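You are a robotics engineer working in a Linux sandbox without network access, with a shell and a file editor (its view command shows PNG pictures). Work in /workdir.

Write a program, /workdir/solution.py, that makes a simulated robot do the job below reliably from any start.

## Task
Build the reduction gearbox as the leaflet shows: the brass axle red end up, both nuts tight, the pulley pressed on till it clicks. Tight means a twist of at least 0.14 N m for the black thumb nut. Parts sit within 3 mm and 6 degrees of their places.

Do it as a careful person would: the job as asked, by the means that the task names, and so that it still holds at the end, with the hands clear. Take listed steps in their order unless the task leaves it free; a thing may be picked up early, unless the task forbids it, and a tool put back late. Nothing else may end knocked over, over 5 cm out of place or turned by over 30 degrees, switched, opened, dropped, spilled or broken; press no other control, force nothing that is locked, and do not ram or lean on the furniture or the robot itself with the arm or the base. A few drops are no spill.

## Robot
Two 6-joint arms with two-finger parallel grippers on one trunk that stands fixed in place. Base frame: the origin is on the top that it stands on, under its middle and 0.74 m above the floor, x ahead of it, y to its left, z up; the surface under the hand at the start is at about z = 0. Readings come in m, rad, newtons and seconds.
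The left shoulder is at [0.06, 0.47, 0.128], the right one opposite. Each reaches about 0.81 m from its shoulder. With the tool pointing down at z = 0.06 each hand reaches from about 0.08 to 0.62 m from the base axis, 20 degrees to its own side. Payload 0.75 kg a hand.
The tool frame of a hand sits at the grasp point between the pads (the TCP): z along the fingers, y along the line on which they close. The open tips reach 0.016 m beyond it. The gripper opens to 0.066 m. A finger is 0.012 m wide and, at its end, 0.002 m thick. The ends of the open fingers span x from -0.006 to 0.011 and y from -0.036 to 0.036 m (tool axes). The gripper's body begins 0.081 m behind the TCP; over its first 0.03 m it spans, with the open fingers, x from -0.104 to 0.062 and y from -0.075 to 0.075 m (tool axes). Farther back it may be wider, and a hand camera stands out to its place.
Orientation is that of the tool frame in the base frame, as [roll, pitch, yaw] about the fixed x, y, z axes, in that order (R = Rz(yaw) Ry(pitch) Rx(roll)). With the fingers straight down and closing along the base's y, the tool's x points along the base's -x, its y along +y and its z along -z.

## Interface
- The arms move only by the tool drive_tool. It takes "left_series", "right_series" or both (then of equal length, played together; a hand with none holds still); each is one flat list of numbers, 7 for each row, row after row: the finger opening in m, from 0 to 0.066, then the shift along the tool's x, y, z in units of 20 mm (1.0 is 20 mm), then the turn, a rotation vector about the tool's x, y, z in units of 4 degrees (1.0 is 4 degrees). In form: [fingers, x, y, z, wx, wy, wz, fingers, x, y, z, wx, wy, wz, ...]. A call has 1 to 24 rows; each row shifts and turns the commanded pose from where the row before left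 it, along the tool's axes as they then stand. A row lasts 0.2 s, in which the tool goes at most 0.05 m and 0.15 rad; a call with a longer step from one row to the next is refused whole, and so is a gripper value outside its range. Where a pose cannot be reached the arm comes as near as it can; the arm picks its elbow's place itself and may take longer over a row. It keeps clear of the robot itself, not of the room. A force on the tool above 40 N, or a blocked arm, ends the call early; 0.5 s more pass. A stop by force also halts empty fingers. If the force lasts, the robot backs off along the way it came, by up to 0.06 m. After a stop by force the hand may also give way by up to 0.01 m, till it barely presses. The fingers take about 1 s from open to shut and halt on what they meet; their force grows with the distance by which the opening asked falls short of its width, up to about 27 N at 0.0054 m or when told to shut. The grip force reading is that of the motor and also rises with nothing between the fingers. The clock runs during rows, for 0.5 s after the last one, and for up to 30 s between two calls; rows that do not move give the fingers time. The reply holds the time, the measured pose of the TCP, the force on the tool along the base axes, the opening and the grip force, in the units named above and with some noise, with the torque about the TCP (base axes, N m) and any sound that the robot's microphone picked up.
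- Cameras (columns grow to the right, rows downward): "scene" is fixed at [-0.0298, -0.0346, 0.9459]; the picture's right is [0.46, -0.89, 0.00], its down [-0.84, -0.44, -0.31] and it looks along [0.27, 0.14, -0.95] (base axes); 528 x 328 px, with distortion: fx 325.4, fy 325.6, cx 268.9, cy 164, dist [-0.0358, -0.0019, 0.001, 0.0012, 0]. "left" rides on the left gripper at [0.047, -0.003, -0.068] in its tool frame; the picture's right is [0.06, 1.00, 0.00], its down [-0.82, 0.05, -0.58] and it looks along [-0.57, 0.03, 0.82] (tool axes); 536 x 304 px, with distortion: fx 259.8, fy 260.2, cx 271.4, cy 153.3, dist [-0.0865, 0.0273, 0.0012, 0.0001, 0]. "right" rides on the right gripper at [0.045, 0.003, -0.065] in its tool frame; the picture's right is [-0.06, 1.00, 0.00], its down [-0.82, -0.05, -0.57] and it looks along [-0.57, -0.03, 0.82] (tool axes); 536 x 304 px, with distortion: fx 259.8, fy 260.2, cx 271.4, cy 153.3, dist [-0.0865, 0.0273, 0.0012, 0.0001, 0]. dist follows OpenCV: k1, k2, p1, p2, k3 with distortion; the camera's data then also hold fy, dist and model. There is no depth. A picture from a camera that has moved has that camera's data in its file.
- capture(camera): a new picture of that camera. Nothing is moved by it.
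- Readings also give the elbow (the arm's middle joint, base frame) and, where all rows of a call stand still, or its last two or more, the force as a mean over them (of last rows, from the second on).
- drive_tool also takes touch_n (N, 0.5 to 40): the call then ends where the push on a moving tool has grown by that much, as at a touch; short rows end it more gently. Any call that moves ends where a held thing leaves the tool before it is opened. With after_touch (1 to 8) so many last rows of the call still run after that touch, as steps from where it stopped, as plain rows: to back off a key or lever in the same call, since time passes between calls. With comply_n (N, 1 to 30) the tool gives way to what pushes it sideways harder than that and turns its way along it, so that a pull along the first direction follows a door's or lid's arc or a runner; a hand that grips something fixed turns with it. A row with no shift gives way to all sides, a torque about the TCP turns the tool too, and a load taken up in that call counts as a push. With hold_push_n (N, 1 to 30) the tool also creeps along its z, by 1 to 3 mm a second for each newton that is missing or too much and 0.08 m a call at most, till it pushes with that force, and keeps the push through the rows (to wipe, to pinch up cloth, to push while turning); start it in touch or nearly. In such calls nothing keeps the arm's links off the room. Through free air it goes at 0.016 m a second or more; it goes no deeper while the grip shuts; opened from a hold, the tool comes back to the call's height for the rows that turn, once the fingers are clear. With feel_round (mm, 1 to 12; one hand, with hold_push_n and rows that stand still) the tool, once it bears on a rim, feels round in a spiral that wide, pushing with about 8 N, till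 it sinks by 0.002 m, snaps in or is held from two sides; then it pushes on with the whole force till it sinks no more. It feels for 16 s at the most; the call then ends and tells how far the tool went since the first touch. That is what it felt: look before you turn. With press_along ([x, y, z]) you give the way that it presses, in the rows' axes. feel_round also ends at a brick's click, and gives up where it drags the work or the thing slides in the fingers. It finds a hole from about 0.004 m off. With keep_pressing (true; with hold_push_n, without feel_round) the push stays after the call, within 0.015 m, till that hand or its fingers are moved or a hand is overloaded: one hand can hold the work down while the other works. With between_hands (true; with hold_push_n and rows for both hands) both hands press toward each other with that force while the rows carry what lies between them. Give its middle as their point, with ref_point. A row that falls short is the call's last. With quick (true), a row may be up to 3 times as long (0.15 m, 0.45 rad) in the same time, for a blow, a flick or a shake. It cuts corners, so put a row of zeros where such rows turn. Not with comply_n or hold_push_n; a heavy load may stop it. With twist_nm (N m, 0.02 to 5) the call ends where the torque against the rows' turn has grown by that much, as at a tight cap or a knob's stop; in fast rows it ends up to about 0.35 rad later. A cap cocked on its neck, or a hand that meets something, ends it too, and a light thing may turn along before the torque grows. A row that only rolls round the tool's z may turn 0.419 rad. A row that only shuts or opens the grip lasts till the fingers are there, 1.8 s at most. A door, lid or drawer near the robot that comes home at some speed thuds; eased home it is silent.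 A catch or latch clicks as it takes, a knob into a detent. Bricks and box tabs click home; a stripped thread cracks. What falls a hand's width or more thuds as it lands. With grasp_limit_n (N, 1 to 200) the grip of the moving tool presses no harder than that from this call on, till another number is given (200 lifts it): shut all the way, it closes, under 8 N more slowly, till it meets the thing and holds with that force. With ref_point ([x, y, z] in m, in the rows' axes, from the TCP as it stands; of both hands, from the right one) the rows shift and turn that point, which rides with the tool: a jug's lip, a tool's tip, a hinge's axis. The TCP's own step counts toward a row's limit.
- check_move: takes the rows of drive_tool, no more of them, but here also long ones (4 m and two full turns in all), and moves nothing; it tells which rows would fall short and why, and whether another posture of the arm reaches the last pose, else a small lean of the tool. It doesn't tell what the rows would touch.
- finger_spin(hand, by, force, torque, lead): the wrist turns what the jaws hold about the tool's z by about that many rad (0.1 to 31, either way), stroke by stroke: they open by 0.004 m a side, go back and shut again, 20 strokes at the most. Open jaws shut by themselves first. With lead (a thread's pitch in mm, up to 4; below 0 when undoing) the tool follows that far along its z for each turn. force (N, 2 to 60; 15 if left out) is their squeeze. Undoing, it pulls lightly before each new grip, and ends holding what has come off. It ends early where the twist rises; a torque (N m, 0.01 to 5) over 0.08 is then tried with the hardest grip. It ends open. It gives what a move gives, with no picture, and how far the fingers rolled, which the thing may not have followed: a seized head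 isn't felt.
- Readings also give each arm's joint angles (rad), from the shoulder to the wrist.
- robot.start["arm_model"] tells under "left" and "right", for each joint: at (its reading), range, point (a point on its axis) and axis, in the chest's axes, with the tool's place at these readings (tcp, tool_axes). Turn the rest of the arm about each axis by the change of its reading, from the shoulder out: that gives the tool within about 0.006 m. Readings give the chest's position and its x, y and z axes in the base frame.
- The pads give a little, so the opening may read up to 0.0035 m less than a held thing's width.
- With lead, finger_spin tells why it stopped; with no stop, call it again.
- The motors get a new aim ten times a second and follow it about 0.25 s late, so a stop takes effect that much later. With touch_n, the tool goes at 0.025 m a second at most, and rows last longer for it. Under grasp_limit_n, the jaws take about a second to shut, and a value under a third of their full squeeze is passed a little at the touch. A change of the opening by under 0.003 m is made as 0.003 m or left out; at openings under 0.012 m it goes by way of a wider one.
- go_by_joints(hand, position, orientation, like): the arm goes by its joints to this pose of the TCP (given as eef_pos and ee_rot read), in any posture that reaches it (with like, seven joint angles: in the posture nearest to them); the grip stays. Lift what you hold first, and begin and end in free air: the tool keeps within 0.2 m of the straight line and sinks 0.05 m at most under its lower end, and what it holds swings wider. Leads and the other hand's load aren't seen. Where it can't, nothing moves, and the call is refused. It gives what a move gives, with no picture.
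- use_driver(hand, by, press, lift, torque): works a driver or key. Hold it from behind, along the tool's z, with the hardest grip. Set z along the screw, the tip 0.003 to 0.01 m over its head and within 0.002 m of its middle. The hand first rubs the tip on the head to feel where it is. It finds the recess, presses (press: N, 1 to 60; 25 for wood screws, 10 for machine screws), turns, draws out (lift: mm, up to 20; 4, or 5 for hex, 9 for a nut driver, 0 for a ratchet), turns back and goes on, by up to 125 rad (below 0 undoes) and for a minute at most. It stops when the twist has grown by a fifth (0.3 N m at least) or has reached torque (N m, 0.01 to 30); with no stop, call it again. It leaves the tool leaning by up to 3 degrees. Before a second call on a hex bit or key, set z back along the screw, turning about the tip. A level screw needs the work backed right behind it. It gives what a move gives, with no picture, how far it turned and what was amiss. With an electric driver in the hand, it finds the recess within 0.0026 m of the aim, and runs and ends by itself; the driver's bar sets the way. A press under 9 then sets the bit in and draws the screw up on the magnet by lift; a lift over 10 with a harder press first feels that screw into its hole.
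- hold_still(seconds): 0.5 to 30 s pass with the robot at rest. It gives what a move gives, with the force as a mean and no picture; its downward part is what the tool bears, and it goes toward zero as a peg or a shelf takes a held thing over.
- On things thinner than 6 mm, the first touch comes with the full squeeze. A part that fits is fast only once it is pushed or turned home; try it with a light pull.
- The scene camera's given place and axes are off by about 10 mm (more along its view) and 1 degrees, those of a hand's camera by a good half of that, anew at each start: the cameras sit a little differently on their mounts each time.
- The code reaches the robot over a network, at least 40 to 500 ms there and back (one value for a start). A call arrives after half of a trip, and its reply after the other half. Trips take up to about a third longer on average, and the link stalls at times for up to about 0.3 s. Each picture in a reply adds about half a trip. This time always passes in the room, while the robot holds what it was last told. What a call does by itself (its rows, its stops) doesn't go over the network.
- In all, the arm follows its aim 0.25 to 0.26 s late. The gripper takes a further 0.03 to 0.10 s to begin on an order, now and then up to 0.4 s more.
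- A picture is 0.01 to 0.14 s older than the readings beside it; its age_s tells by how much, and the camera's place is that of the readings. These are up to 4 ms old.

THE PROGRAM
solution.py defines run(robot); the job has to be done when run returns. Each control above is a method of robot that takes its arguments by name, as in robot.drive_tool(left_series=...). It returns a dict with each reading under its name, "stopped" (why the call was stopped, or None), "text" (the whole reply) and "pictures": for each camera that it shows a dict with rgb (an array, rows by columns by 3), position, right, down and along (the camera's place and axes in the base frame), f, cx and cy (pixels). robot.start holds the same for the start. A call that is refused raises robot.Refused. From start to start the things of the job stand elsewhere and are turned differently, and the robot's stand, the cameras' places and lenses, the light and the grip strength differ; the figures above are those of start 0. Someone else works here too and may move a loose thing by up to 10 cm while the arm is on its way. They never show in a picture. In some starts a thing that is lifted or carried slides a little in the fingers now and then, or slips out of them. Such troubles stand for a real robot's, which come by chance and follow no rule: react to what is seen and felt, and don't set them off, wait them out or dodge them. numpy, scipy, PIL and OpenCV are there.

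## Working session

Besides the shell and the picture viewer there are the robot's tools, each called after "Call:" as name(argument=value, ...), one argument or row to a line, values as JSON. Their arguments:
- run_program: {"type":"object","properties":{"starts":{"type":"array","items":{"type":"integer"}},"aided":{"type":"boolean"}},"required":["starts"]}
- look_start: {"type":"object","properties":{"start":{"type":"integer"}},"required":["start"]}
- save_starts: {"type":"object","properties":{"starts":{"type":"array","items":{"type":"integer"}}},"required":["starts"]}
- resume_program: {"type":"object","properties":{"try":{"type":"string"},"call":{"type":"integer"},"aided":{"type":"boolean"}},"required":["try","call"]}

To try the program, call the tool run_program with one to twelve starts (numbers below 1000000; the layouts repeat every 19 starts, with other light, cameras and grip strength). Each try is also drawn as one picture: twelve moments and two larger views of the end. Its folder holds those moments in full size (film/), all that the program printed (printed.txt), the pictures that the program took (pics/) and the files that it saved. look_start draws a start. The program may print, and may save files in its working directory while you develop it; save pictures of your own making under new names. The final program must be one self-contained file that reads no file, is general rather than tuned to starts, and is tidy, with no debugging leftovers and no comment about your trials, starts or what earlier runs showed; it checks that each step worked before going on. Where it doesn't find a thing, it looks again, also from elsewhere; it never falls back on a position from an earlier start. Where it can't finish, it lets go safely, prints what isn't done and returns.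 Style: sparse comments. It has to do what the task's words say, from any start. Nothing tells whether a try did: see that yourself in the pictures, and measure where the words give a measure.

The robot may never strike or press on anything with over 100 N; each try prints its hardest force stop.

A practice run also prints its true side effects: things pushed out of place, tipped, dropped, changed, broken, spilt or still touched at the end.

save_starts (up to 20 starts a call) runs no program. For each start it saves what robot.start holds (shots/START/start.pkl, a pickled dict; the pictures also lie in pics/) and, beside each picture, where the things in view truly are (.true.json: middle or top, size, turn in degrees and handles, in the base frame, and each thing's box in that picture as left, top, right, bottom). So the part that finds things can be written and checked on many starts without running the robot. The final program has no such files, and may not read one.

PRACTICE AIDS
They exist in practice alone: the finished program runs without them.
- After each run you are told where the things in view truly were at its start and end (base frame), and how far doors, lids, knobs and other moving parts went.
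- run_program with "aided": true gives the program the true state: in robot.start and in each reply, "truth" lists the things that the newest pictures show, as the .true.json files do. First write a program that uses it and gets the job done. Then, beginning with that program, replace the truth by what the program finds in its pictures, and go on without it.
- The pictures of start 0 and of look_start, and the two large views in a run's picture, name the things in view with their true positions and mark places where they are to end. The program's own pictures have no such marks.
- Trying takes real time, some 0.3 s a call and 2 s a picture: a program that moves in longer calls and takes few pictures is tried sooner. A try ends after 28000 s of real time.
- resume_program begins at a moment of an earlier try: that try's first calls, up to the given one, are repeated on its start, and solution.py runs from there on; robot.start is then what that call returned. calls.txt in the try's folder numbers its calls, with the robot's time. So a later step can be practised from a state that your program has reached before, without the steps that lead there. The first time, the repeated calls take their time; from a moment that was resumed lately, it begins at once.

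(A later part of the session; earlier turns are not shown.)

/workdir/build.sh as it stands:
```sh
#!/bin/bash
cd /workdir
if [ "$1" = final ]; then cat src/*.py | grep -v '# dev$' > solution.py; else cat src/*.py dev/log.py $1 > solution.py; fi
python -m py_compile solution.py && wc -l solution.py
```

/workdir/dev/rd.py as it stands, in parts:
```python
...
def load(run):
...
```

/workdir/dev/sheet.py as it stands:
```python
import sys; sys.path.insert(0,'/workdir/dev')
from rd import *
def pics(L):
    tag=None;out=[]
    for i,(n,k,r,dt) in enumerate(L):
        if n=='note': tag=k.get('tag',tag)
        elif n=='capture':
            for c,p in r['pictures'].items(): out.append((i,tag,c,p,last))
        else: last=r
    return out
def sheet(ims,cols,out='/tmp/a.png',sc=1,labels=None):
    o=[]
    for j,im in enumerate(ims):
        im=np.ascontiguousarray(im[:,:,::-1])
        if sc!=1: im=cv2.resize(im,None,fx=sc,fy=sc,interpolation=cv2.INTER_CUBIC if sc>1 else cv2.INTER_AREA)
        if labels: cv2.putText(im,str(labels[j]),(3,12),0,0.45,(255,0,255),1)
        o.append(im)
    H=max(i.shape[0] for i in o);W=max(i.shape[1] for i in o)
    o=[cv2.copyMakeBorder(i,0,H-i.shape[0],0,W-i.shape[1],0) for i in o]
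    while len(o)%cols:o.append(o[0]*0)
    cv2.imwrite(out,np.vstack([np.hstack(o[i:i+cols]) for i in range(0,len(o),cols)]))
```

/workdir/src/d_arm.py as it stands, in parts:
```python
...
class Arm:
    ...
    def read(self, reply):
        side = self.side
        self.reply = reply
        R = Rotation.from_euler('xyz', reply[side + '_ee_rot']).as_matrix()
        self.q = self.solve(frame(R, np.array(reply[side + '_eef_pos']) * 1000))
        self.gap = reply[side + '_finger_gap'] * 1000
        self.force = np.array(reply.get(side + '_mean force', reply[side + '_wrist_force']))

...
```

```bash
cd /workdir && cat src/g_job.py dev/log.py dev/env.py
```

```text
# ---------------------------------------------------------------- the job

class Grip(NamedTuple):
    """How a part is held: its width there, the height of the fingertips on it and of the grip's top."""
    width: float
    tips: float
    top: float


class Step(NamedTuple):
    """A part's place along the bed, and its foot's height when seated and when it first meets the bed."""
    kind: str
    x: float
    seat: float
    mouth: float


GRIPS = {'motor': Grip(24, 18.5, 27), 'steel axle': Grip(6, 33, 53), 'brass axle': Grip(6, 43, 65),
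         'long collar': Grip(13, 4, 18), 'short collar': Grip(13, 1.8, 9), 'white gear': Grip(18, 8, 16),
         'yellow gear': Grip(18, 8, 16), 'green gear': Grip(16, 7.8, 14), 'bridge plate': Grip(24, -2.5, 6),
         'thumb nut': Grip(22, 2.5, 12), 'pulley': Grip(34, 2.5, 14)}
STEPS = [Step('motor', POCKET, 4, 20), Step('steel axle', FIRST, 20, 32), Step('steel axle', MIDDLE, 20, 32),
         Step('brass axle', OUTPUT, 20, 32), Step('long collar', OUTPUT, 32, 86), Step('short collar', MIDDLE, 32, 74),
         Step('white gear', FIRST, 32, 74), Step('yellow gear', MIDDLE, 41, 74), Step('green gear', OUTPUT, 50, 86),
         Step('bridge plate', 0, 64.7, 86), Step('thumb nut', POSTS[0], 70.7, 81), Step('thumb nut', POSTS[1], 70.7, 81),
         Step('pulley', OUTPUT, 74, 86)]
CRUISE = 130.
SPARE = 12.


def grasp_pose(kind, pose, yaw, lean):
    """The tool's pose that holds a part which stands at pose."""
    grip, R = GRIPS[kind], tool_down(yaw, lean)
    tips = max(grip.tips, 1.5 - pose[2, 3])
    pad = R @ [0 if kind == 'thumb nut' else 2, 0, TIP - (grip.top - tips) / 2]
    lowest = min((R @ [x, 0, TIP])[2] for x in (-3, 9))
    return frame(R, (*pose[:2, 3] - pad[:2], pose[2, 3] + tips - lowest))


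class Job:
    def __init__(self, robot):
        self.robot = robot
        self.arms = [Arm(robot, side) for side in ('right', 'left')]
        self.room = Room(self.arms)
        self.load = self.hold = self.hold_spread = None
        self.placed = []

    # ------------------------------------------------------------ moving about

    def cruise(self):
        return CRUISE + (max(0, self.hold[2, 3] - TIP) if self.load else 0)

    def move(self, arm, T, step=30.):
        if not arm.go(T, step):
            raise Trouble(f'the {arm.side} hand was stopped: {arm.reply["stopped"]}')

    def travel(self, arm, T):
        """Up, across and down to T, by way of free space where the straight way is barred."""
        for other in self.arms:
            if other is not arm and apart(other.pose(), other.polar(*PARKED)) > 30:
                self.cross(other, other.polar(*PARKED))
        self.cross(arm, T)

    def cross(self, arm, T):
        now = arm.pose()
        start, end = (shift(0, 0, max(0, self.cruise() - M[2, 3])) @ M for M in (now, T))
        if start[2, 3] > now[2, 3] + 5:
            self.move(arm, start, 20)
        if any(self.room.risk(arm, arm.pose(q), arm.grip, [self.load]) > 30 for q in arm.line(end, 30)[:-1]):
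            middle = [260, np.clip((start[1, 3] + end[1, 3]) / 2, *sorted(arm.shoulder[1] * np.array([0.3, 0.8]))),
                      max(start[2, 3], end[2, 3])]
            for M in (start, end):
                self.move(arm, frame(M[:3, :3], middle), 40)
        self.move(arm, end, 40)
        if end[2, 3] > T[2, 3]:
            self.move(arm, T, 20)

    # ------------------------------------------------------------ finding things

    def survey(self):
        for arm in self.arms:
            arm.sync()
            arm.mount = View(self.robot.start['pictures'][arm.side], arm).fit_mount()[0]
            self.move(arm, arm.polar(*PARKED), 40)
        views = []
        for arm in self.arms:
            for spot in SURVEY:
                self.travel(arm, arm.polar(*spot, 200))
                views.append(arm.look())
            own = [view.fit_mount() for view in views[-len(SURVEY)::2]]
            twists = [untwist(mount @ inv(arm.mount)) for mount, fit in own if fit.support > 0.85]
            arm.mount = twist(np.median(twists or [np.zeros(6)], 0)) @ arm.mount
        for view in views:
            view.prepare()
        sightings = gather(views, 'bed', 0, 8, 0.6)[0][1] + gather(views, 'bridge plate', REST_HEIGHT, 8, 0.6)[0][1]
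        calibrate(sightings)
        for view in views:
            view.prepare()
        self.bed, self.bridge = sightings[0][1], sightings[-1][1]
        self.room.things = [self.bed, self.bridge]
        self.room.leaflet = self.bridge.pose[0, 3] + 75
        self.room.fixtures.append((REST, level(self.bridge.pose, 0)))
        for kind in ('rack', 'green gear', 'yellow gear', 'pulley', 'white gear', 'thumb nut', 'short collar',
                     'long collar', 'motor'):
            for thing, seen in gather(views, kind, 0, 1.5, 0.5, self.room.things)[:LOOSE.get(kind, 1)]:
                self.room.things.append(thing)
                sightings += seen
        calibrate(sightings)
        rack = self.first('rack')
        axles = [Thing(kind, rack.pose @ shift(x, 0, 4)) for kind, x in zip(('steel axle', 'steel axle', 'brass axle'), SLOTS)]
        self.room.things += axles
        for arm in self.arms[::-1]:
            sightings += self.circle_round(arm)
        calibrate(sightings)
        for axle, x in zip(axles, SLOTS):
            axle.pose = rack.pose @ shift(x, 0, 4)
        for arm in self.arms: trace('calib', arm.side, np.degrees(arm.errors), untwist(arm.offset) * [1, 1, 1, 57, 57, 57])  # dev

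    def circle_round(self, arm):
        """Looks at the bed or the bridge plate with the wrist turned several ways."""
        target = min(self.bed, self.bridge, key=lambda thing: norm(thing.pose[:2, 3] - arm.shoulder[:2]) - 60 * (thing is self.bed))
        point = target.pose[:3, 3]
        outward = atan2(*(point - arm.shoulder)[1::-1])
        sightings = []
        for turn, wanted in ((-130, -10), (-70, 5), (0, 15), (70, -15), (130, 0)):
            poses = []
            for lean, ahead in itertools.product((-25, -15, -5, 5, 15), (-15, 20, 55)):
                R = tool_down(outward + radians(turn), radians(lean))
                poses.append((abs(lean - wanted) / 10 + abs(ahead - 20) / 50,
                              frame(R, point - R @ [ahead, 0, 0] - R[:, 2] * 140)))
            cost, T = self.room.best_pose(arm, poses, OPEN)
            if cost > 8:
                continue
            self.travel(arm, T)
            view = arm.look()
            for thing in self.room.things:
                others = self.room.near(thing.pose, thing)
                if thing.shape.paint and norm(thing.pose[:3, 3] - view.eye) < 350 \
                        and view.outline(thing.shape, thing.pose, others)[1] > (0.9 if thing.shape.round else 0.4):
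                    fit = view.match(thing.shape, thing.pose, (7, 7, 0), self.doubt(view, thing.pose, 5), others)
                    if fit.support > 0.6:
                        sightings.append((view, thing, fit))
        return sightings

    @staticmethod
    def doubt(view, pose, times):
        return ON_TABLE + own_axes(view.arm.wobble(view.q), pose) * times ** 2

    def first(self, kind):
        return next(thing for thing in self.room.things if thing.kind == kind and thing not in self.placed)

    # ------------------------------------------------------------ planning

    def options(self, arm, kind, pose, lean, but, rise):
        yaws = np.radians(np.arange(0, 360, 15)) if SHAPES[kind].round else heading(pose) + np.array([0, pi])
        poses = [(0., grasp_pose(kind, pose, yaw, lean)) for yaw in yaws]
        top = CRUISE + max(0, GRIPS[kind].tips) - poses[0][1][2, 3]
        return self.room.best_pose(arm, poses, GRIPS[kind].width + SPARE, but, (0, 15, max(top, rise)))

    def plan(self, part, goal, rise, arms=None):
        """The best (cost, arm, pose to take the part, pose to set it at goal)."""
        best = np.inf, None, None, None
        for lean in (0,) if part.kind == 'thumb nut' and goal[2, 3] > 50 else (0, 8, -8, 16, -16, 24, -24, 32, -32):
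            for arm in arms or self.arms:
                cost = (lean / 14) ** 2 + 0.3 * (lean < 0)
                if cost >= best[0]:
                    continue
                take = self.options(arm, part.kind, part.pose, radians(lean), [part], 0)
                if cost + take[0] >= best[0]:
                    continue
                put = self.options(arm, part.kind, goal, radians(lean), [part], rise)
                if not part.shape.round and put[1] is not None:
                    T = goal @ inv(part.pose) @ take[1]
                    put = self.room.best_pose(arm, [(0, T)], GRIPS[part.kind].width + SPARE, [part], (0, rise))
                if cost + take[0] + put[0] < best[0]:
                    best = cost + take[0] + put[0], arm, take[1], put[1]
        return best

    # ------------------------------------------------------------ picking

    def pick(self, arm, part, T):
        grip, floor = GRIPS[part.kind], part.pose[2, 3]
        yaw, lean = heading(T @ twist([0, 0, 0, 0, pi, 0])), asin(-T[2, 0])
        lean = atan2(T[2, 0], -T[2, 2])
        yaw = atan2(T[1, 1], T[0, 1]) - pi / 2
        if arm.grip < OPEN:
            arm.fingers(OPEN)
        self.travel(arm, T @ shift(0, 0, -max(50, (CRUISE - T[2, 3]) / cos(lean))))
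        view = arm.look()
        others = self.room.near(part.pose, part)
        fit = view.match(part.shape, part.pose, (6, 6, 0), self.doubt(view, part.pose, 2), others)
        trace('far', part.kind, fit.support, fit.seen, untwist(inv(part.pose) @ fit.pose) * [1, 1, 1, 57, 57, 57], view=view, fits=[(part.shape, fit.pose, others)])  # dev
        if fit.support < 0.45:
            raise Trouble(f'the {part.kind} is not where it was')
        arm.fingers(grip.width + SPARE)
        for rise in (part.shape.height - grip.tips + 8, 0):
            pose = level(fit.pose, fit.pose[2, 3])
            if not part.shape.round:
                yaw += wrap(heading(pose) - yaw, pi)
            self.move(arm, shift(0, 0, rise) @ grasp_pose(part.kind, pose, yaw, lean), 12)
            view = arm.look()
            last = fit
            fit = view.match(part.shape, fit.pose, (2.5, 2.5, 0), fit.spread + own_axes(arm.wobble(view.q), fit.pose) + spread_of(1, 1, 0, 0, 0, 5), others)
            trace('near', fit.support, fit.seen, untwist(inv(last.pose) @ fit.pose) * [1, 1, 1, 57, 57, 57], 'z', fit.pose[2, 3], 'in tool', (inv(view.tool) @ fit.pose)[:3, 3], 'F', arm.force, view=view, fits=[(part.shape, fit.pose, others)])  # dev
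        arm.fingers(0)
        self.load, self.hold = part, inv(view.tool) @ fit.pose
        self.hold[1, 3] = 0
        self.hold_spread = own_axes(spread_of(0.8, 0.3, 1, 0.5, 1.5, 1), self.hold, frame(p=self.hold[:3, 3])) + spread_of(0, 0, 0, 0, 0, 5 if part.shape.round else 0.1)
        trace('shut', arm.gap, arm.reply[arm.side + '_grip_force'], arm.force)  # dev
        self.move(arm, shift(0, 0, 30) @ arm.pose(), 8)
        self.see_load(arm.look())

    def see_load(self, view):
        pose = view.tool @ self.hold
        fit = view.match(self.load.shape, pose, (1.5, 1.5, 0), self.hold_spread)
        trace('held', view.gap, fit.support, fit.seen, 'moved', (inv(view.tool) @ fit.pose - self.hold)[:3, 3], 'up', np.degrees((inv(view.tool) @ fit.pose)[:2, 2]), 'sd', np.sqrt(np.diag(fit.spread)) * [1, 1, 1, 57, 57, 57], view=view, fits=[(self.load.shape, fit.pose, [])])  # dev
        if fit.support > 0.4:
            self.hold = inv(view.tool) @ fit.pose
        self.load.pose = view.tool @ self.hold

    # ------------------------------------------------------------ placing

    def see_bed(self, view, spread, reach):
        bed = self.bed
        others = [thing for thing in self.placed] + ([self.load] if self.load else [])
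        fit = view.match(bed.shape, bed.pose, (reach, reach, 0), spread, others)
        trace('bed', fit.support, fit.seen, untwist(inv(bed.pose) @ fit.pose) * [1, 1, 1, 57, 57, 57], 'sd', np.sqrt(np.diag(fit.spread)) * [1, 1, 1, 57, 57, 57], view=view, fits=[(bed.shape, fit.pose, others)])  # dev
        if fit.support > 0.4:
            self.set_bed(fit.pose)
            return fit.spread
        return spread

    def set_bed(self, pose):
        for thing in self.placed:
            thing.pose = pose @ inv(self.bed.pose) @ thing.pose
        self.bed.pose = pose

    def over(self, x, z, T):
        """The tool's pose, turned about like T, that holds the load upright at this place of the bed."""
        goal = self.bed.pose @ shift(x, 0, z)
        if self.load.shape.round:
            goal = goal @ flat(0, 0, heading(inv(goal) @ T @ self.hold))
        return goal @ inv(self.hold)

    def place(self, arm, step, T):
        self.set_bed(level(self.bed.pose, 0))
        spread = None
        for above in (45, 12, 4):
            goal = self.over(step.x, step.mouth + above, T)
            self.travel(arm, goal) if spread is None else self.move(arm, goal, 12)
            view = arm.look()
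            self.see_load(view)
            spread = self.see_bed(view, self.doubt(view, self.bed.pose, 2), 6) if spread is None else \
                self.see_bed(view, spread + own_axes(arm.wobble(view.q), self.bed.pose) * 0.3, 1.5)
            trace('off', self.offset(arm, step))  # dev
        z = step.mouth + 4
        while z > step.seat - 2:
            z = max(step.seat - 2, z - (3 if z > step.mouth - 6 else 8))
            arm.go(self.over(step.x, z, T), 4, learn=False)
            off = self.offset(arm, step)
            trace('down', z, off, arm.force, sounds(arm))  # dev
            if off[2] + step.seat > z + 3.5 and off[2] > 3:
                self.see_load(arm.look())
                now = arm.pose()
                arm.read(self.robot.drive_tool(**{arm.side + '_series': [0.] * 7 * 4}, hold_push_n=8, feel_round=4,
                                               press_along=(-now[2, :3]).tolist()))
                trace('felt', self.offset(arm, step), arm.force, arm.reply['text'].split('clock')[0], sounds(arm))  # dev
                arm.sync()
                z = self.offset(arm, step)[2] + step.seat
                if z > step.mouth - 3:
                    raise Trouble('no way in')
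        self.see_load(arm.look())
        if step.kind == 'thumb nut':
            raise Trouble('nut')
        arm.fingers(GRIPS[step.kind].width + 8)
        part, self.load = self.load, None
        part.pose = self.bed.pose @ shift(step.x, 0, step.seat)
        self.placed.append(part)
        self.move(arm, shift(0, 0, step.mouth - step.seat + 35) @ arm.pose(), 10)
        arm.fingers(OPEN)
        view = arm.look()
        self.see_bed(view, self.doubt(view, self.bed.pose, 2), 3)
        trace('truth', [(t['name'], t['centre'], t['tilt']) for t in self.robot.last_truth if norm(np.array(t['centre'][:2]) * 1000 - part.pose[:2, 3]) < 15])  # dev

    def offset(self, arm, step):
        return (inv(self.bed.pose) @ arm.pose() @ self.hold)[:3, 3] - [step.x, 0, step.seat]

    def relay(self, part, goal, rise):
        best = np.inf, None
        for spot in grid(range(140, 361, 40), range(-120, 121, 40)):
            pose = flat(*spot)
            if self.room.clearance(pose[None, :3, 3] + 3 * UP, [part]) < 40:
                continue
            dummy = Thing(part.kind, pose)
            a = self.plan(part, pose, 0)
            if a[0] < best[0]:
                b = self.plan(dummy, goal, rise)
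                if a[0] + b[0] < best[0]:
                    best = a[0] + b[0], a, pose
            if best[0] < 1.5:
                break
        _, (_, arm, take, put), pose = best
        self.pick(arm, part, take)
        goal = flat(*pose[:2, 3], heading(put @ self.hold)) @ inv(self.hold)
        self.travel(arm, shift(0, 0, 10) @ goal)
        arm.go(shift(0, 0, -2) @ goal, 4, learn=False)
        arm.fingers(GRIPS[part.kind].width + SPARE)
        part.pose, self.load = pose, None
        self.move(arm, shift(0, 0, 40) @ arm.pose(), 10)

    def do(self, step):
        goal, rise = self.bed.pose @ shift(step.x, 0, step.seat), step.mouth - step.seat + 45
        part = self.first(step.kind)
        cost, arm, take, put = self.plan(part, goal, rise)
        if cost > 8 and 'axle' not in step.kind:
            self.relay(part, goal, rise)
            cost, arm, take, put = self.plan(part, goal, rise)
        trace('=== plan', step, cost, arm.side, arm.joints(take), arm.joints(put))  # dev
        self.pick(arm, part, take)
        self.place(arm, step, put)


PARKED = 210, 0, 0, 220


def run(robot):
    robot = Logged(robot)  # dev
    job = Job(robot)
    job.survey()
    for step in STEPS:
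        job.do(step)

import pickle as _pk, time as _tm, os as _os
np.set_printoptions(suppress=True,linewidth=250,precision=1)
_LOG=[None,0]
def sounds(arm):
    return [l for l in arm.reply['text'].split('\n') if l and not l.startswith(('left','right','chest','clock'))] or ''
def trace(*a,view=None,fits=()):
    tag=f'[{_LOG[0].n}]' if _LOG[0] else ''
    print(tag,*[f'{x:.2f}' if isinstance(x,(float,np.floating)) else x for x in a],flush=True)
    if view is not None and _LOG[0]:
        im=cv2.resize(view.rgb,None,fx=2,fy=2,interpolation=cv2.INTER_CUBIC) if getattr(view,'im',None) is None else view.im
        for shape,pose,others in fits:
            e=view.outline(shape,pose,others)[0]
            for u in view.project(apply(inv(view.camera)@pose,e[:,:3])): cv2.circle(im,(int((u[0]+.5)*2),int((u[1]+.5)*2)),1,(255,0,255),-1)
        view.im=im; cv2.imwrite(f'v{_LOG[0].n:04d}.jpg',im[:,:,::-1])
class Logged:
    def __init__(self, robot):
        self._r=robot; self.start=robot.start; self.Refused=robot.Refused; self.last_truth=[]
        self._f=open('log.pkl','wb'); self.n=0; _LOG[0]=self
        self._put('start',{},robot.start,0)
    def _put(self,name,k,r,dt):
        q=dict(r)
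        if q.get('pictures'):
            self.last_truth=q.get('truth') or []
            q['pictures']={c:dict(p,rgb=None,png=cv2.imencode('.png',p['rgb'])[1].tobytes()) for c,p in q['pictures'].items()}
        _pk.dump((name,k,q,dt),self._f); self._f.flush()
    def __getattr__(self,name):
        def call(**k):
            t=_tm.time(); r=getattr(self._r,name)(**k); self.n+=1
            self._put(name,k,r,_tm.time()-t); return r
        return call
import sys,glob,os; sys.path.insert(0,'/workdir/dev')
from sheet import *
for _f in sorted(glob.glob('/workdir/src/*.py')): exec(compile(open(_f).read(),_f,'exec'))
np.set_printoptions(suppress=True,linewidth=200,precision=2)
class FakeRobot:
    def __init__(s,st): s.start=st
def setup(L):
    R=FakeRobot(L[0][2]); arms={s:Arm(R,s) for s in('left','right')}
    for s,a in arms.items():
        a.mount=View(R.start['pictures'][s],a).fit_mount()[0]
    return R,arms
def views(L,arms,tags=None):
    o={}
    for i,tag,c,p,last in pics(L):
        if c in arms and (tags is None or tag in tags):
            arms[c].read(last); o[i]=View(p,arms[c]); o[i].tag=tag; o[i].idx=i
    return o
NAMES={'gearbox bed':'bed','pinion motor':'motor','short steel axle':'steel axle','long output axle':'brass axle','white nylon gear':'white gear','yellow nylon gear':'yellow gear','green nylon gear':'green gear','black thumb nut':'thumb nut','output pulley':'pulley'}
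def truth(L):
    o=[]
    for e in L:
        for t in e[2].get('truth') or []:
            k=NAMES.get(t['name'],t['name'])
            if k in SHAPES and not any(u.kind==k and norm(u.pose[:2,3]-np.array(t['centre'][:2])*1000)<5 for u in o):
                o.append(Thing(k,flat(t['centre'][0]*1000,t['centre'][1]*1000,radians(t['yaw']),t['foot_top_z'][0]*1000)))
    b=[u for u in o if u.kind=='brass axle']
    if b: o.append(Thing('rack',flat(b[0].pose[0,3],b[0].pose[1,3]+38,-pi/2)))
    return o
def overlay(v,items,sc=2,mask=True,crop=None):
    im=cv2.resize(v.rgb,None,fx=sc,fy=sc,interpolation=cv2.INTER_CUBIC)
    if mask:
        for c in cv2.findContours(v.free.copy(),cv2.RETR_LIST,cv2.CHAIN_APPROX_NONE)[0]: cv2.polylines(im,[((c+.5)*sc).astype(np.int32)],True,(0,255,0),1)
    for shape,pose,others in items:
        e=v.outline(shape,pose,others)[0]
        for u in v.project(apply(inv(v.camera)@pose,e[:,:3])): cv2.circle(im,(int((u[0]+.5)*sc),int((u[1]+.5)*sc)),1,(255,0,255),-1)
    if crop is not None:
        u=(v.project(apply(inv(v.camera),crop[0]))*sc).astype(int);w=crop[1]
        im=cv2.copyMakeBorder(im,w,w,w,w,0);u=u.clip(0,np.array(im.shape[1::-1])-2*w);im=im[u[1]:u[1]+2*w,u[0]:u[0]+2*w]
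    return im
def sight_truth(V,T,reach,minsup=0.55,kinds=None):
    S=[]
    for v in V.values():
        v.prepare()
        for t in T:
            if t.kind in('steel axle','brass axle') or (kinds and t.kind not in kinds): continue
            d=norm(t.pose[:3,3]-v.eye);oth=[u for u in T if u is not t and norm(u.pose[:3,3]-t.pose[:3,3])<150]
            if d>420 or v.outline(t.shape,t.pose,oth)[1]<(0.9 if t.shape.round else 0.45): continue
            p=t.pose
            if reach>8: p=v.search(t.shape,p,(reach,reach,0),2,oth,np.radians([-4,0,4]))
            turns=np.arange(6)/6*2*pi/t.shape.teeth[0] if t.shape.teeth else (0,)
            p=v.search(t.shape,p,(4,4,0),0.6,oth,turns)
            A=adjoint(inv(p)@v.camera)
            sp=A@(spread_of(8,8,8,3,3,3) if reach>8 else spread_of(1.5,1.5,1.5,.4,.4,.4))@A.T+spread_of(3,3,.1,.1,.1,3)
            f=v.fit(t.shape,p,sp,oth,reaches=(8,6,4,3,2,1.5) if reach>8 else (3,2,1.5))
            if f.support>minsup: S.append((v,t,f))
    return S
def calib_truth(run,tags=None):
    L=load(run);R,arms=setup(L);V=views(L,arms,tags);T=truth(L)
    for t in T: t.true=t.pose.copy()
    S=sight_truth(V,T,36,0.6,('bed','bridge plate'));calibrate(S)
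    S=sight_truth(V,T,12,0.55);calibrate(S)
    S=sight_truth(V,T,4,0.45);w=calibrate(S)
    for v in V.values(): v.prepare();v.wob=w.get(v,np.zeros(6))
    return L,arms,V,T,S
def cached(r):
    import pickle
    c,T=pickle.load(open('/workdir/dev/cal.pkl','rb'))[r];L=load(r);R=FakeRobot(L[0][2]);arms={s:Arm(R,s) for s in c}
    for s,a in arms.items(): a.errors,a.offset,a.mount=c[s]
    return L,arms,views(L,arms),[Thing(*t) for t in T]
def trace(*a,**k): pass
```

View /workdir/start0/pics/000_scene.png

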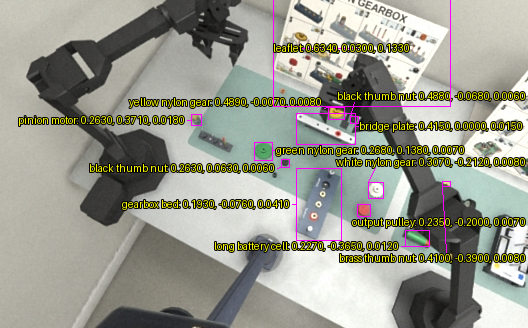

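```bash
cd /workdir && ./build.sh
```

```text
1214 solution.py
```

Call:
run_program(
  starts=[6],
  aided=true,
)

```text
start 6: the program crashed; ended at 2477 s after 556 calls; force stops 2, the hardest at 42 N; side effects: gb bed is still touched; gb motor is still touched; picture: runs/010_start6/film.png
truly, at the start (base frame, m): gearbox bed middle [0.16, 0.133, 0.041], turned 117.0 degrees; pinion motor middle [0.283, -0.013, 0.018], turned -123.0 degrees; long collar middle [0.305, 0.04, 0.009], turned -62.0 degrees; white nylon gear middle [0.331, 0.097, 0.008], turned 73.0 degrees; yellow nylon gear middle [0.401, 0.218, 0.008], turned 174.0 degrees; green nylon gear middle [0.444, 0.393, 0.007], turned -30.0 degrees; bridge plate middle [0.415, 0.05, 0.015], turned -90.0 degrees; black thumb nut middle [0.27, 0.097, 0.006], turned 92.0 degrees; black thumb nut middle [0.23, -0.023, 0.006], turned 108.0 degrees; output pulley middle [0.47, 0.101, 0.007], turned 11.0 degrees; drive wheel middle [0.365, -0.41, 0.03], turned 90.0 degrees; robot chassis middle [0.31, -0.56, 0.042], turned -90.0 degrees; brass thumb nut middle [0.41, -0.34, 0.008], turned -90.0 degrees; tall spacer middle [0.345, -0.335, 0.014], turned -90.0 degrees; yellow drive motor middle [0.245, -0.415, 0.011], turned -90.0 degrees; brass thumb nut middle [0.41, -0.284, 0.008], turned -90.0 degrees
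truly, at the end (base frame, m): gearbox bed middle [0.16, 0.138, 0.041], turned 118.0 degrees; pinion motor middle [0.188, 0.083, 0.035], turned -129.0 degrees; long collar middle [0.305, 0.04, 0.009], turned -62.0 degrees; white nylon gear middle [0.331, 0.097, 0.008], turned 73.0 degrees; yellow nylon gear middle [0.401, 0.218, 0.008], turned 174.0 degrees; green nylon gear middle [0.444, 0.393, 0.007], turned -30.0 degrees; bridge plate middle [0.415, 0.05, 0.015], turned -90.0 degrees; black thumb nut middle [0.27, 0.097, 0.006], turned 92.0 degrees; black thumb nut middle [0.23, -0.023, 0.006], turned 108.0 degrees; output pulley middle [0.47, 0.101, 0.007], turned 11.0 degrees; robot chassis middle [0.31, -0.56, 0.042], turned -90.0 degrees; yellow drive motor middle [0.245, -0.415, 0.011], turned -90.0 degrees; drive wheel middle [0.365, -0.41, 0.03], turned 90.0 degrees; tall spacer middle [0.345, -0.335, 0.014], turned -90.0 degrees; long battery cell middle [0.273, -0.315, 0.012], turned -90.0 degrees; long battery cell middle [0.227, -0.315, 0.012], turned -90.0 degrees
ch: [-0.0018, 0.0023, 0.0001]', 'stops so far: 2, the hardest at 42 N']
[544] down 2 [ 1.6 -1.1  5.2] [-3.5 16.  12.8] ['stops so far: 2, the hardest at 42 N']
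[545] held 22.40 0.39 0.78 moved [ 0.2 -0.7 -0. ] up [-35.8  -0.3] sd [0.2 0.2 0.1 0.3 0.2 0.6]
[546] felt [ 2.7 -1.8  5.4] [-2.6 -0.4  8. ]  ['the left tool went since the first touch: [0.0001, 0.003, 0.0]', 'stops so far: 2, the hardest at 42 N']
[548] down 2 [-0.  -0.7  5.2] [-3.9 11.8  9.8] ['stops so far: 2, the hardest at 42 N']
[549] held 22.20 0.35 0.78 moved [-1.6  0.6  1. ] up [-34.3  -1.1] sd [0.2 0.2 0.1 0.3 0.3 0.9]
[550] felt [-0.4  0.9  7.1] [0.2 0.5 7.5]  ['the left tool went since the first touch: [-0.0015, 0.0035, -0.0001]', 'stops so far: 2, the hardest at 42 N']
[553] down 2.98 [-4.3  1.7  4.1] [-0.6 -0.8  0.3] ['stops so far: 2, the hardest at 42 N']
[554] held 21.10 0.33 0.76 moved [ 0.8 -1.9 -1.5] up [-33.1   0. ] sd [0.2 0.2 0.1 0.3 0.3 0.6]
[555] felt [-7.3  0.2  2.5] [-1.5 -1.   7.5]  ['the left tool went since the first touch: [0.0016, -0.0012, -0.0013]', 'stops so far: 2, the hardest at 42 N']
Traceback (most recent call last):
  File "solution.py", line 1183, in run
    job.do(step)
    ~~~~~~^^^^^^
  File "solution.py", line 1172, in do
    self.place(arm, step, put)
    ~~~~~~~~~~^^^^^^^^^^^^^^^^
  File "solution.py", line 1120, in place
    arm.sync()
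    ~~~~~~~~^^
  File "solution.py", line 638, in sync
    self.read(self.robot.go_by_joints(
              ~~~~~~~~~~~~~~~~~~~~~~~^
  File "solution.py", line 1212, in call
    t=_tm.time(); r=getattr(self._r,name)(**k); self.n+=1
                    ~~~~~~~~~~~~~~~~~~~~~^^^^^
Refused: it found no way there; nothing moved
```

```bash
cd /workdir && ls runs/010_start6 | head -50 && head -c 7000 runs/010_start6/printed.txt
```

```text
calls.txt
film
film.png
log.pkl
pics
printed.txt
solution.py
v0071.jpg
v0074.jpg
v0076.jpg
v0079.jpg
v0083.jpg
v0085.jpg
v0087.jpg
v0093.jpg
v0097.jpg
v0101.jpg
v0105.jpg
v0109.jpg
v0113.jpg
v0117.jpg
v0121.jpg
v0125.jpg
v0129.jpg
v0133.jpg
v0137.jpg
v0141.jpg
v0145.jpg
v0149.jpg
v0153.jpg
v0157.jpg
v0161.jpg
v0165.jpg
v0169.jpg
v0173.jpg
v0177.jpg
v0181.jpg
v0185.jpg
v0189.jpg
v0193.jpg
v0197.jpg
v0201.jpg
v0205.jpg
v0209.jpg
v0213.jpg
v0217.jpg
v0221.jpg
v0225.jpg
v0229.jpg
v0233.jpg
[68] calib right [-0.6 -0.3 -0.2  2.3  0.9 -2.7  0.   0.  -0.  -0.1 -0.1 -0. ] [ 0.  -0.3 -1.1 -0.2  0.  -0. ]
[68] calib left [-0.1 -0.2  0.2 -0.1  0.5 -2.  -0.1 -0.   0.1  0.2  0.1  0.1] [ 0.6 -0.4 -0.5  0.2 -0.2 -0. ]
[68] === plan Step(kind='motor', x=-55.0, seat=4, mouth=20) 2.55 left [-1.1  0.6  1.3 -0.   1.1  0.2] [-1.3  0.2  1.9 -0.   0.8  0.1]
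[71] far motor 0.51 1.00 [-0.1 -1.1 -1.6 -0.2  0.2  2.9]
[74] near 0.56 1.00 [ 0.3 -0.4 -1.  -0.4  0.1  9.4] z -2.64 in tool [-4.8 -0.6 59.2] F [-0.4  3.4  0.2]
[76] near 0.49 1.00 [-1.1 -0.8  1.4 -0.1  0.1 19.2] z -1.20 in tool [-1.6 -1.1 30.8] F [-1.   2.2 -1. ]
[77] shut 22.60 24.70 [-0.5  1.   0.1]
[79] held 22.60 0.59 0.67 moved [ 0.9  0.  -1.4] up [9.6 0.1] sd [0.1 0.1 0.2 0.2 0.2 0.3]
[83] held 22.60 0.56 0.66 moved [ 0.4  0.3 -0.5] up [ 9.5 -0.4] sd [0.1 0.1 0.3 0.2 0.2 0.3]
[83] bed 0.75 0.28 [-0.4  0.7  1.9  0.2  0.   0. ] sd [0.1 0.1 0.2 0.2 0.2 0.1]
[83] off [ 2.  -1.2 60.9]
[85] held 22.60 0.56 0.65 moved [ 0.5 -0.1 -0.9] up [ 9.6 -0.2] sd [0.1 0.1 0.2 0.2 0.2 0.3]
[85] bed 0.60 0.31 [0.3 0.  0.1 0.  0.1 0.1] sd [0.1 0.1 0.1 0.1 0.2 0.1]
[85] off [ 0.6  1.5 27.9]
[87] held 22.60 0.68 0.63 moved [ 0.5 -0.2 -1. ] up [9.9 0.2] sd [0.1 0.1 0.2 0.2 0.2 0.2]
[87] bed 0.58 0.33 [ 0.3 -0.2 -0.  -0.1  0.  -0. ] sd [0.1 0.1 0.2 0.1 0.1 0.1]
[87] off [ 0.2  0.6 20.9]
[88] down 21 [-0.6  0.8 17.9] [ 0.5 -0.3 -0.7] 
[89] down 18 [ 0.7 -0.4 16.1] [-1.2  2.3 -1.5] 
[90] down 15 [ 0.1  0.  13.3] [ 0.6 -1.1  0.1] 
[91] down 12 [ 0.1  0.1 11.2] [-0.2 -0.3  1.9] 
[92] down 4 [0.4 0.1 8.4] [-0.5  4.2  8. ] 
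[93] held 22.60 0.65 0.63 moved [ 0.3  0.  -0.9] up [10.3  0.2] sd [0.1 0.1 0.3 0.2 0.2 0.2]
[94] felt [ 0.3 -0.2  9.4] [-1.8  2.   8.6]  ['the left tool went since the first touch: [0.0006, 0.0001, 0.0]']
[96] down 5.39 [ 0.3 -0.2  9.5] [-1.5  4.2  9.4] 
[97] held 22.60 0.66 0.64 moved [-0.   0.   0.7] up [9.6 0.1] sd [0.1 0.1 0.3 0.2 0.2 0.2]
[98] felt [ 0.6 -0.5  8.7] [-2.   1.9  8.6]  ['the left tool went since the first touch: [0.0, 0.0002, 0.0001]']
[100] down 4.72 [ 0.5 -0.1  8.7] [-0.7  2.3  9.3] 
[101] held 22.60 0.67 0.65 moved [-0.3 -0.2  0.7] up [9.2 0.4] sd [0.1 0.1 0.3 0.2 0.2 0.2]
[102] felt [0.1 0.1 7.9] [-1.7  2.3  8.6]  ['the left tool went since the first touch: [0.0006, 0.0001, 0.0]']
[104] down 3.86 [ 0.1 -0.2  7.9] [-2.2  5.9  8.6] 
[105] held 22.60 0.68 0.65 moved [-0.   0.   0.3] up [8.8 0.3] sd [0.1 0.1 0.3 0.2 0.1 0.2]
[106] felt [ 0.1 -0.3  7.5] [-2.2  2.2  8.6]  ['the left tool went since the first touch: [0.0, 0.0001, -0.0001]']
[108] down 3.47 [0.3 0.1 7.5] [-2.3  4.9  5.1] 
[109] held 22.60 0.64 0.64 moved [-0.2 -0.1  0. ] up [9.1 0.6] sd [0.1 0.1 0.2 0.2 0.2 0.3]
[110] felt [-0.2  0.2  7.4] [-2.2  2.   8.6]  ['the left tool went since the first touch: [0.0005, -0.0003, -0.0001]']
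[112] down 3.41 [-0.2  0.1  7.5] [-3.1  5.7  8.3] 
[113] held 22.60 0.63 0.62 moved [0.4 0.2 0. ] up [8.6 0.6] sd [0.1 0.1 0.3 0.2 0.2 0.3]
[114] felt [ 0.2 -0.4  7.4] [-2.3  2.5  8.7]  ['the left tool went since the first touch: [0.0, 0.0002, -0.0001]']
[116] down 3.43 [0.3 0.  7.5] [-1.8  4.4  6. ] 
[117] held 22.60 0.61 0.63 moved [ 0.2 -0.2 -0.5] up [8.8 0.9] sd [0.1 0.1 0.3 0.2 0.2 0.3]
[118] felt [0.1 0.3 8. ] [-2.   2.1  8.6]  ['the left tool went since the first touch: [0.0005, -0.0001, -0.0001]']
[120] down 3.96 [-0.1  0.1  8.2] [-0.3  3.1  7.1] 
[121] held 22.60 0.68 0.63 moved [0.1 0.1 0.5] up [7.7 0.5] sd [0.1 0.1 0.3 0.2 0.2 0.2]
[122] felt [ 0.4 -0.3  7.5] [-2.3  1.9  8.6]  ['the left tool went since the first touch: [0.0, 0.0002, -0.0001]']
[124] down 3.55 [0.5 0.1 7.4] [-0.8  3.6 11. ] 
[125] held 22.60 0.61 0.63 moved [ 0.4  0.1 -0.6] up [8.  0.4] sd [0.1 0.1 0.2 0.3 0.2 0.2]
[126] felt [ 0.4 -0.4  7.9] [-1.8  2.2  8.6]  ['the left tool went since the first touch: [0.0006, 0.0, -0.0001]']
[128] down 3.90 [ 0.3 -0.5  8. ] [-1.8  4.9  9.8] 
[129] held 22.60 0.64 0.63 moved [-0.2  0.1  0.1] up [8.2 0.1] sd [0.1 0.1 0.3 0.2 0.2 0.2]
[130] felt [ 0.2 -0.7  7.8] [-2.1  2.   8.7]  ['the left tool went since the first touch: [0.0001, 0.0001, 0.0]']
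[132] down 3.91 [ 0.1 -0.3  8. ] [-1.3  4.2  9.4] 
[133] held 22.60 0.60 0.64 moved [-0.2 -0.2 -0.4] up [8.7 0.3] sd [0.1 0.1 0.3 0.2 0.2 0.3]
[134] felt [-0.2 -0.3  8.2] [-1.9  2.4  8.6]  ['the left tool went since the first touch: [0.0005, 0.0001, 0.0]']
[136] down 4.24 [ 0.2 -0.2  8.4] [-2.6  5.7  8. ] 
[137] held 22.60 0.66 0.63 moved [ 0.  -0.   1.1] up [7.5 0.3] sd [0.1 0.1 0.3 0.2 0.2 0.2]
[138] felt [ 0.5 -0.4  7.2] [-2.2  2.1  8.6]  ['the left tool went since the first touch: [0.0001, 0.0003, 0.0]']
[140] down 3.32 [ 0.6 -0.   7.2] [-2.1  5.3  8.2] 
[141] held 22.60 0.58 0.63 moved [ 0.4  0.1 -0.1] up [7.1 0.2] sd [0.1 0.2 0.2 0.3 0.2 0.3]
[142] felt [ 0.6 -0.3  7.2] [-1.9  2.1  8.7]  ['the left tool went since the first touch: [0.0005, -0.0001, 0.0]']
[144] down 3.23 [ 0.6 -0.4  7.3] [-1.1  4.9  9.9] 
[145] held 22.40 0.66 0.63 moved [ 0.8  0.3 -0. ] up [ 5.5 -0.4] sd [0.1 0.1 0.2 0.2 0.2 0.3]
[146] felt [ 1.2 -1.2  7.2] [-2.2  2.2  8.5]  ['the left tool went since the first touch: [0.0, 0.0002, 0.0]']
[148] down 3.17 [ 0.8 -0.5  6.9] [-1.1  5.5 10.3] 
[149] held 22.60 0.62 0.62 moved [ 0.2 -0.1 -0.6] up [5.6 0.1] sd [0.1 0.1 0.2 0.2 0.2 0.3]
[150] felt [ 1.  -0.6  8.1] [-3.7  0.2  8.5]  ['the left tool went since the first touch: [0.0009, 0.0007, 0.0003]']
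[152] down 4.12 [ 1.1 -1.   7.9] [-1.1  4.3  6.8] 
[153] held 22.60 0.66 0.63 moved [ 0.4  0.2 -0.1] up [ 4.9 -0.3] sd [0.1 0.2 0.2 0.3 0.2 0.3]
[154] felt [ 1.4 -1.2  8. ] [-2.4  2.3  8.6]  ['the left tool went since the first touch: [-0.0001, 0.0001, 0.0001]']
[156] down 4.03 [ 1.3 -0.8  7.9] [-3.   7.   8.8] 
[157] held 22.60 0.62 0.63 moved [ 0.   0.  -0.3] up [ 5.1 -0.1] sd [0.1 0.2 0.2 0.3 0.2 0.3]
[158] felt [ 1.2 -0.7  8.4] [-4.1  0.4  8.6]  ['the left tool went since the first touch: [0.0006, 0.0003, 0.0002]']
[160] down 4.47 [ 1.3 -1.1  8.2] [-1.7  5.6 11.9] 
[161] held 22.60 0.65 0.63 moved [0.1 0.1 0. ] up [ 5.  -0.4] sd [0.1 0.1 0.2 0.3 0.2 0.3]
[162] felt [ 1.6 -1.5  8.1] [-4.  -0.1  8.5]  ['the left tool went since the first touch: [0.0, 0.0008, 0.0002]']
[164] down 4.23 [ 1.1 -0.9  8. ] [-1.2  6.3  6.9] 
[165] held 22.60 0.63 0.63 moved [ 0.2  0.1 -0.1] up [ 4.8 -0.5] sd [0.1 0.2 0.2 0.3 0.3 0.3]
[166] felt [ 1.4 -1.3  8.3] [-3.8  0.4  8.6]  ['the left tool went since the first touch: [0.0007, 0.0005, 0.0003]']
[168] down 4.30 [ 1.4 -1.5  8.2] [-2.   3.6 10.2] 
[169] held 22.60 0.69 0.63 moved [-0.   0.   0.1] up [ 4.7 -0.6] sd [0.1 0.2 0.2 0.3 0.2 0.2]
[170] felt [ 1.9 -1.1  7.9] [-0.6  1.6  8.5]  ['the left tool went since the first touch: [-0.0008, 0.0004, -0.0001]']
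[172] down 3.94 [ 1.3 -0.7  8.2] [-2.2  6.8 10.3] 
[173] held 22.40 0.63 0.62 moved [ 0.2 -0.1 -0.2] up [ 4.5 -0.3] sd [0.1 0.2 0.2 0.3 0.2 0.3]
[174] felt [ 1.8 -1.1  8.4] [-0.6  1.7  8.6]  ['the left tool went since the first touch: [0.0008, 0.0007, 0.0002]']
[176] down 4.41 [ 1.3 -1.2  8.3] [-3.   7.7  9. ] 
[177] he
```

View /workdir/runs/010_start6/film.png

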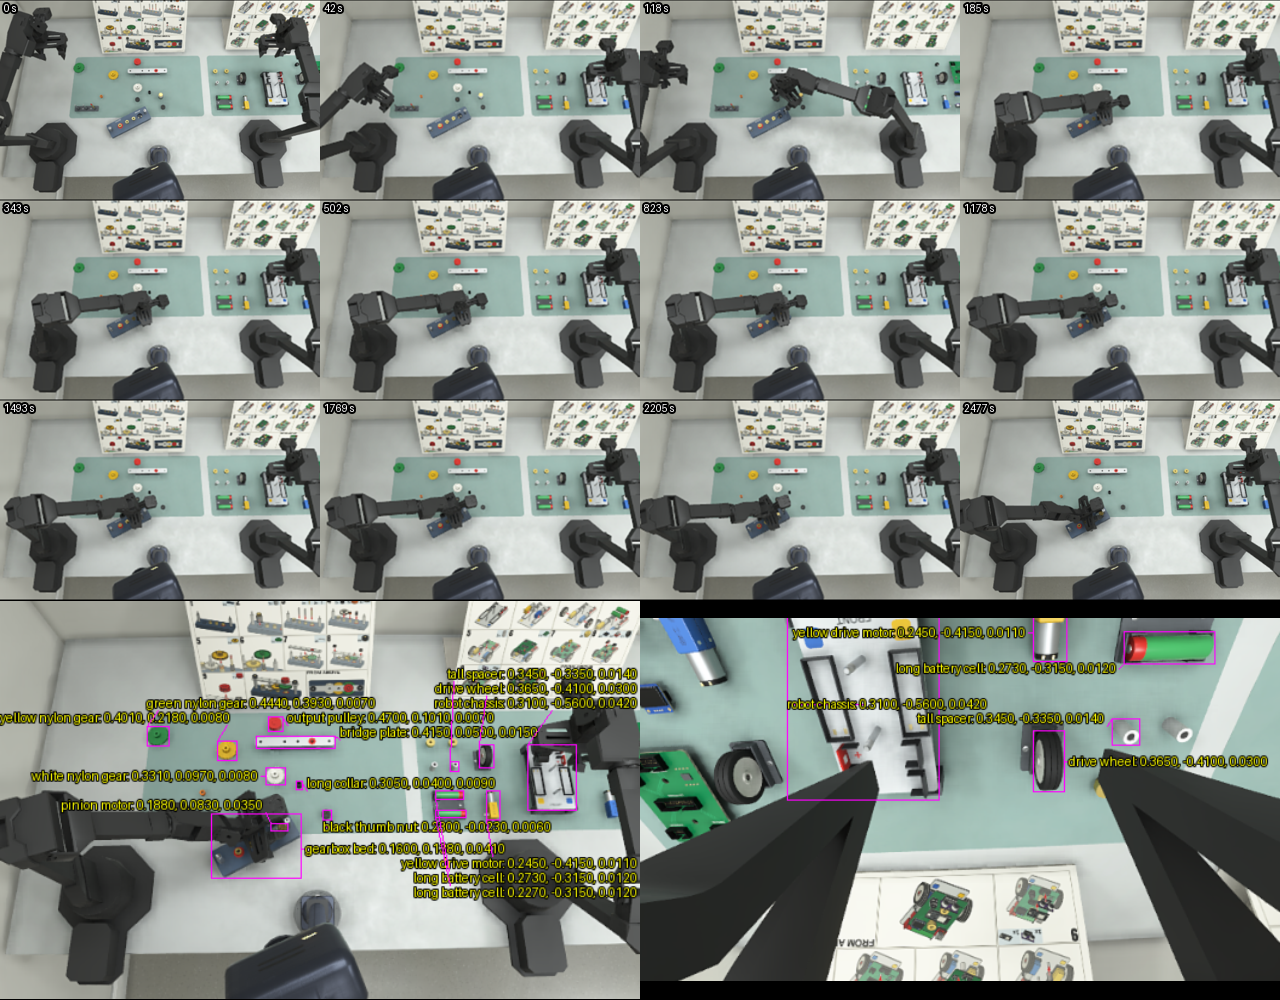

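```bash
cd /workdir && cat dev/rd.py dev/sheet.py && python - <<'E'
exec(open('dev/env.py').read())
L=load('010_start6/')
for i in (76,79,87,93,97,109,141,177,257):
    e=L[i]
    print(i,e[0],[(t['name'],t['centre'],t.get('foot_top_z'),t.get('tilt')) for t in e[2].get('truth') or [] if t['name'] in('pinion motor','gearbox bed')])
print(L[94][2]['text'])
print(L[93][2]['truth'][0])
ims=[cv2.imread(f'runs/010_start6/v{i:04d}.jpg') for i in (74,76,87,93)]
cv2.imwrite('/tmp/a.png',np.vstack([np.hstack([im[:420,200:900] for im in ims[:2]]),np.hstack([im[:420,200:900] for im in ims[2:]])]))
E
```

```text
import pickle,cv2,numpy as np,glob
def load(run):
    f=glob.glob(f'/workdir/runs/{run}*/**/log.pkl' if not run.endswith('/') else f'/workdir/runs/{run}log.pkl',recursive=True)[0] if not str(run).endswith('.pkl') else run
    out=[]
    with open(f,'rb') as h:
        while True:
            try: e=pickle.load(h)
            except Exception: break
            for p in (e[2].get('pictures') or {}).values():
                if p.get('rgb') is None: p['rgb']=cv2.imdecode(np.frombuffer(p['png'],np.uint8),1)
            out.append(e)
    return out
import sys; sys.path.insert(0,'/workdir/dev')
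from rd import *
def pics(L):
    tag=None;out=[]
    for i,(n,k,r,dt) in enumerate(L):
        if n=='note': tag=k.get('tag',tag)
        elif n=='capture':
            for c,p in r['pictures'].items(): out.append((i,tag,c,p,last))
        else: last=r
    return out
def sheet(ims,cols,out='/tmp/a.png',sc=1,labels=None):
    o=[]
    for j,im in enumerate(ims):
        im=np.ascontiguousarray(im[:,:,::-1])
        if sc!=1: im=cv2.resize(im,None,fx=sc,fy=sc,interpolation=cv2.INTER_CUBIC if sc>1 else cv2.INTER_AREA)
        if labels: cv2.putText(im,str(labels[j]),(3,12),0,0.45,(255,0,255),1)
        o.append(im)
    H=max(i.shape[0] for i in o);W=max(i.shape[1] for i in o)
    o=[cv2.copyMakeBorder(i,0,H-i.shape[0],0,W-i.shape[1],0) for i in o]
    while len(o)%cols:o.append(o[0]*0)
    cv2.imwrite(out,np.vstack([np.hstack(o[i:i+cols]) for i in range(0,len(o),cols)]))
76 capture [('gearbox bed', [0.16, 0.133, 0.041], [0.0, 0.081], 0), ('pinion motor', [0.283, -0.013, 0.018], [0.0, 0.036], 0)]
79 capture [('gearbox bed', [0.16, 0.133, 0.041], [0.0, 0.081], 0), ('pinion motor', [0.283, -0.015, 0.041], [0.023, 0.059], 0)]
87 capture [('gearbox bed', [0.16, 0.133, 0.041], [0.0, 0.081], 0), ('pinion motor', [0.184, 0.083, 0.043], [0.025, 0.061], 1)]
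93 capture [('gearbox bed', [0.16, 0.133, 0.041], [0.0, 0.081], 0), ('pinion motor', [0.185, 0.083, 0.031], [0.012, 0.049], 1)]
97 capture [('gearbox bed', [0.16, 0.133, 0.041], [0.0, 0.081], 0), ('pinion motor', [0.185, 0.083, 0.03], [0.012, 0.049], 2)]
109 capture [('gearbox bed', [0.16, 0.133, 0.041], [0.0, 0.081], 0), ('pinion motor', [0.185, 0.084, 0.03], [0.012, 0.049], 2)]
141 capture [('gearbox bed', [0.16, 0.133, 0.041], [0.0, 0.081], 0), ('pinion motor', [0.185, 0.084, 0.03], [0.012, 0.048], 1)]
177 capture [('gearbox bed', [0.16, 0.133, 0.041], [0.0, 0.081], 0), ('pinion motor', [0.186, 0.084, 0.03], [0.012, 0.048], 1)]
257 capture [('gearbox bed', [0.16, 0.133, 0.041], [0.0, 0.081], 0), ('pinion motor', [0.186, 0.083, 0.03], [0.012, 0.048], 1)]
clock: 184.5
left_eef_pos: [0.1855, 0.0774, 0.0397]
left_ee_rot: [-3.128, -0.159, 1.801]
left_wrist_force: [-3.6, -2.1, 7.7]
left_mean force: [-1.84, 2.02, 8.63]
left_moment: [0.09, 0.02, -0.05]
left_finger_gap: 0.0226
left_grip_force: 25.5
left_joint angles: [1.26, 0.428, 0.0, 1.627, 0.002, 1.248, -0.079]
left_elbow: [0.1139, 0.3001, 0.376]
right_eef_pos: [0.2708, -0.4766, 0.2205]
right_ee_rot: [-3.1, 0.026, 3.107]
right_wrist_force: [-0.5, 0.4, -0.7]
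right_mean force: [-0.01, -0.11, -0.04]
right_moment: [0.03, 0.01, 0.04]
right_finger_gap: 0.0659
right_grip_force: 0.0
right_joint angles: [0.009, -0.508, 0.0, 2.075, -0.044, 1.552, 0.044]
right_elbow: [-0.034, -0.471, 0.419]
left joints allow a turn about the tool's z of: [2.967, -3.142]
the left tool went since the first touch: [0.0006, 0.0001, 0.0]
chest position: [0.0001, 0.0001, 0.128]
chest axes: [[1.0, 0.0, 0.0], [0.0, 1.0, 0.0], [0.0, 0.0, 1.0]]
{'name': 'gearbox bed', 'centre': [0.16, 0.133, 0.041], 'size': [0.196, 0.064, 0.081], 'yaw': 117.0, 'tilt': 0, 'foot_top_z': [0.0, 0.081]}
```

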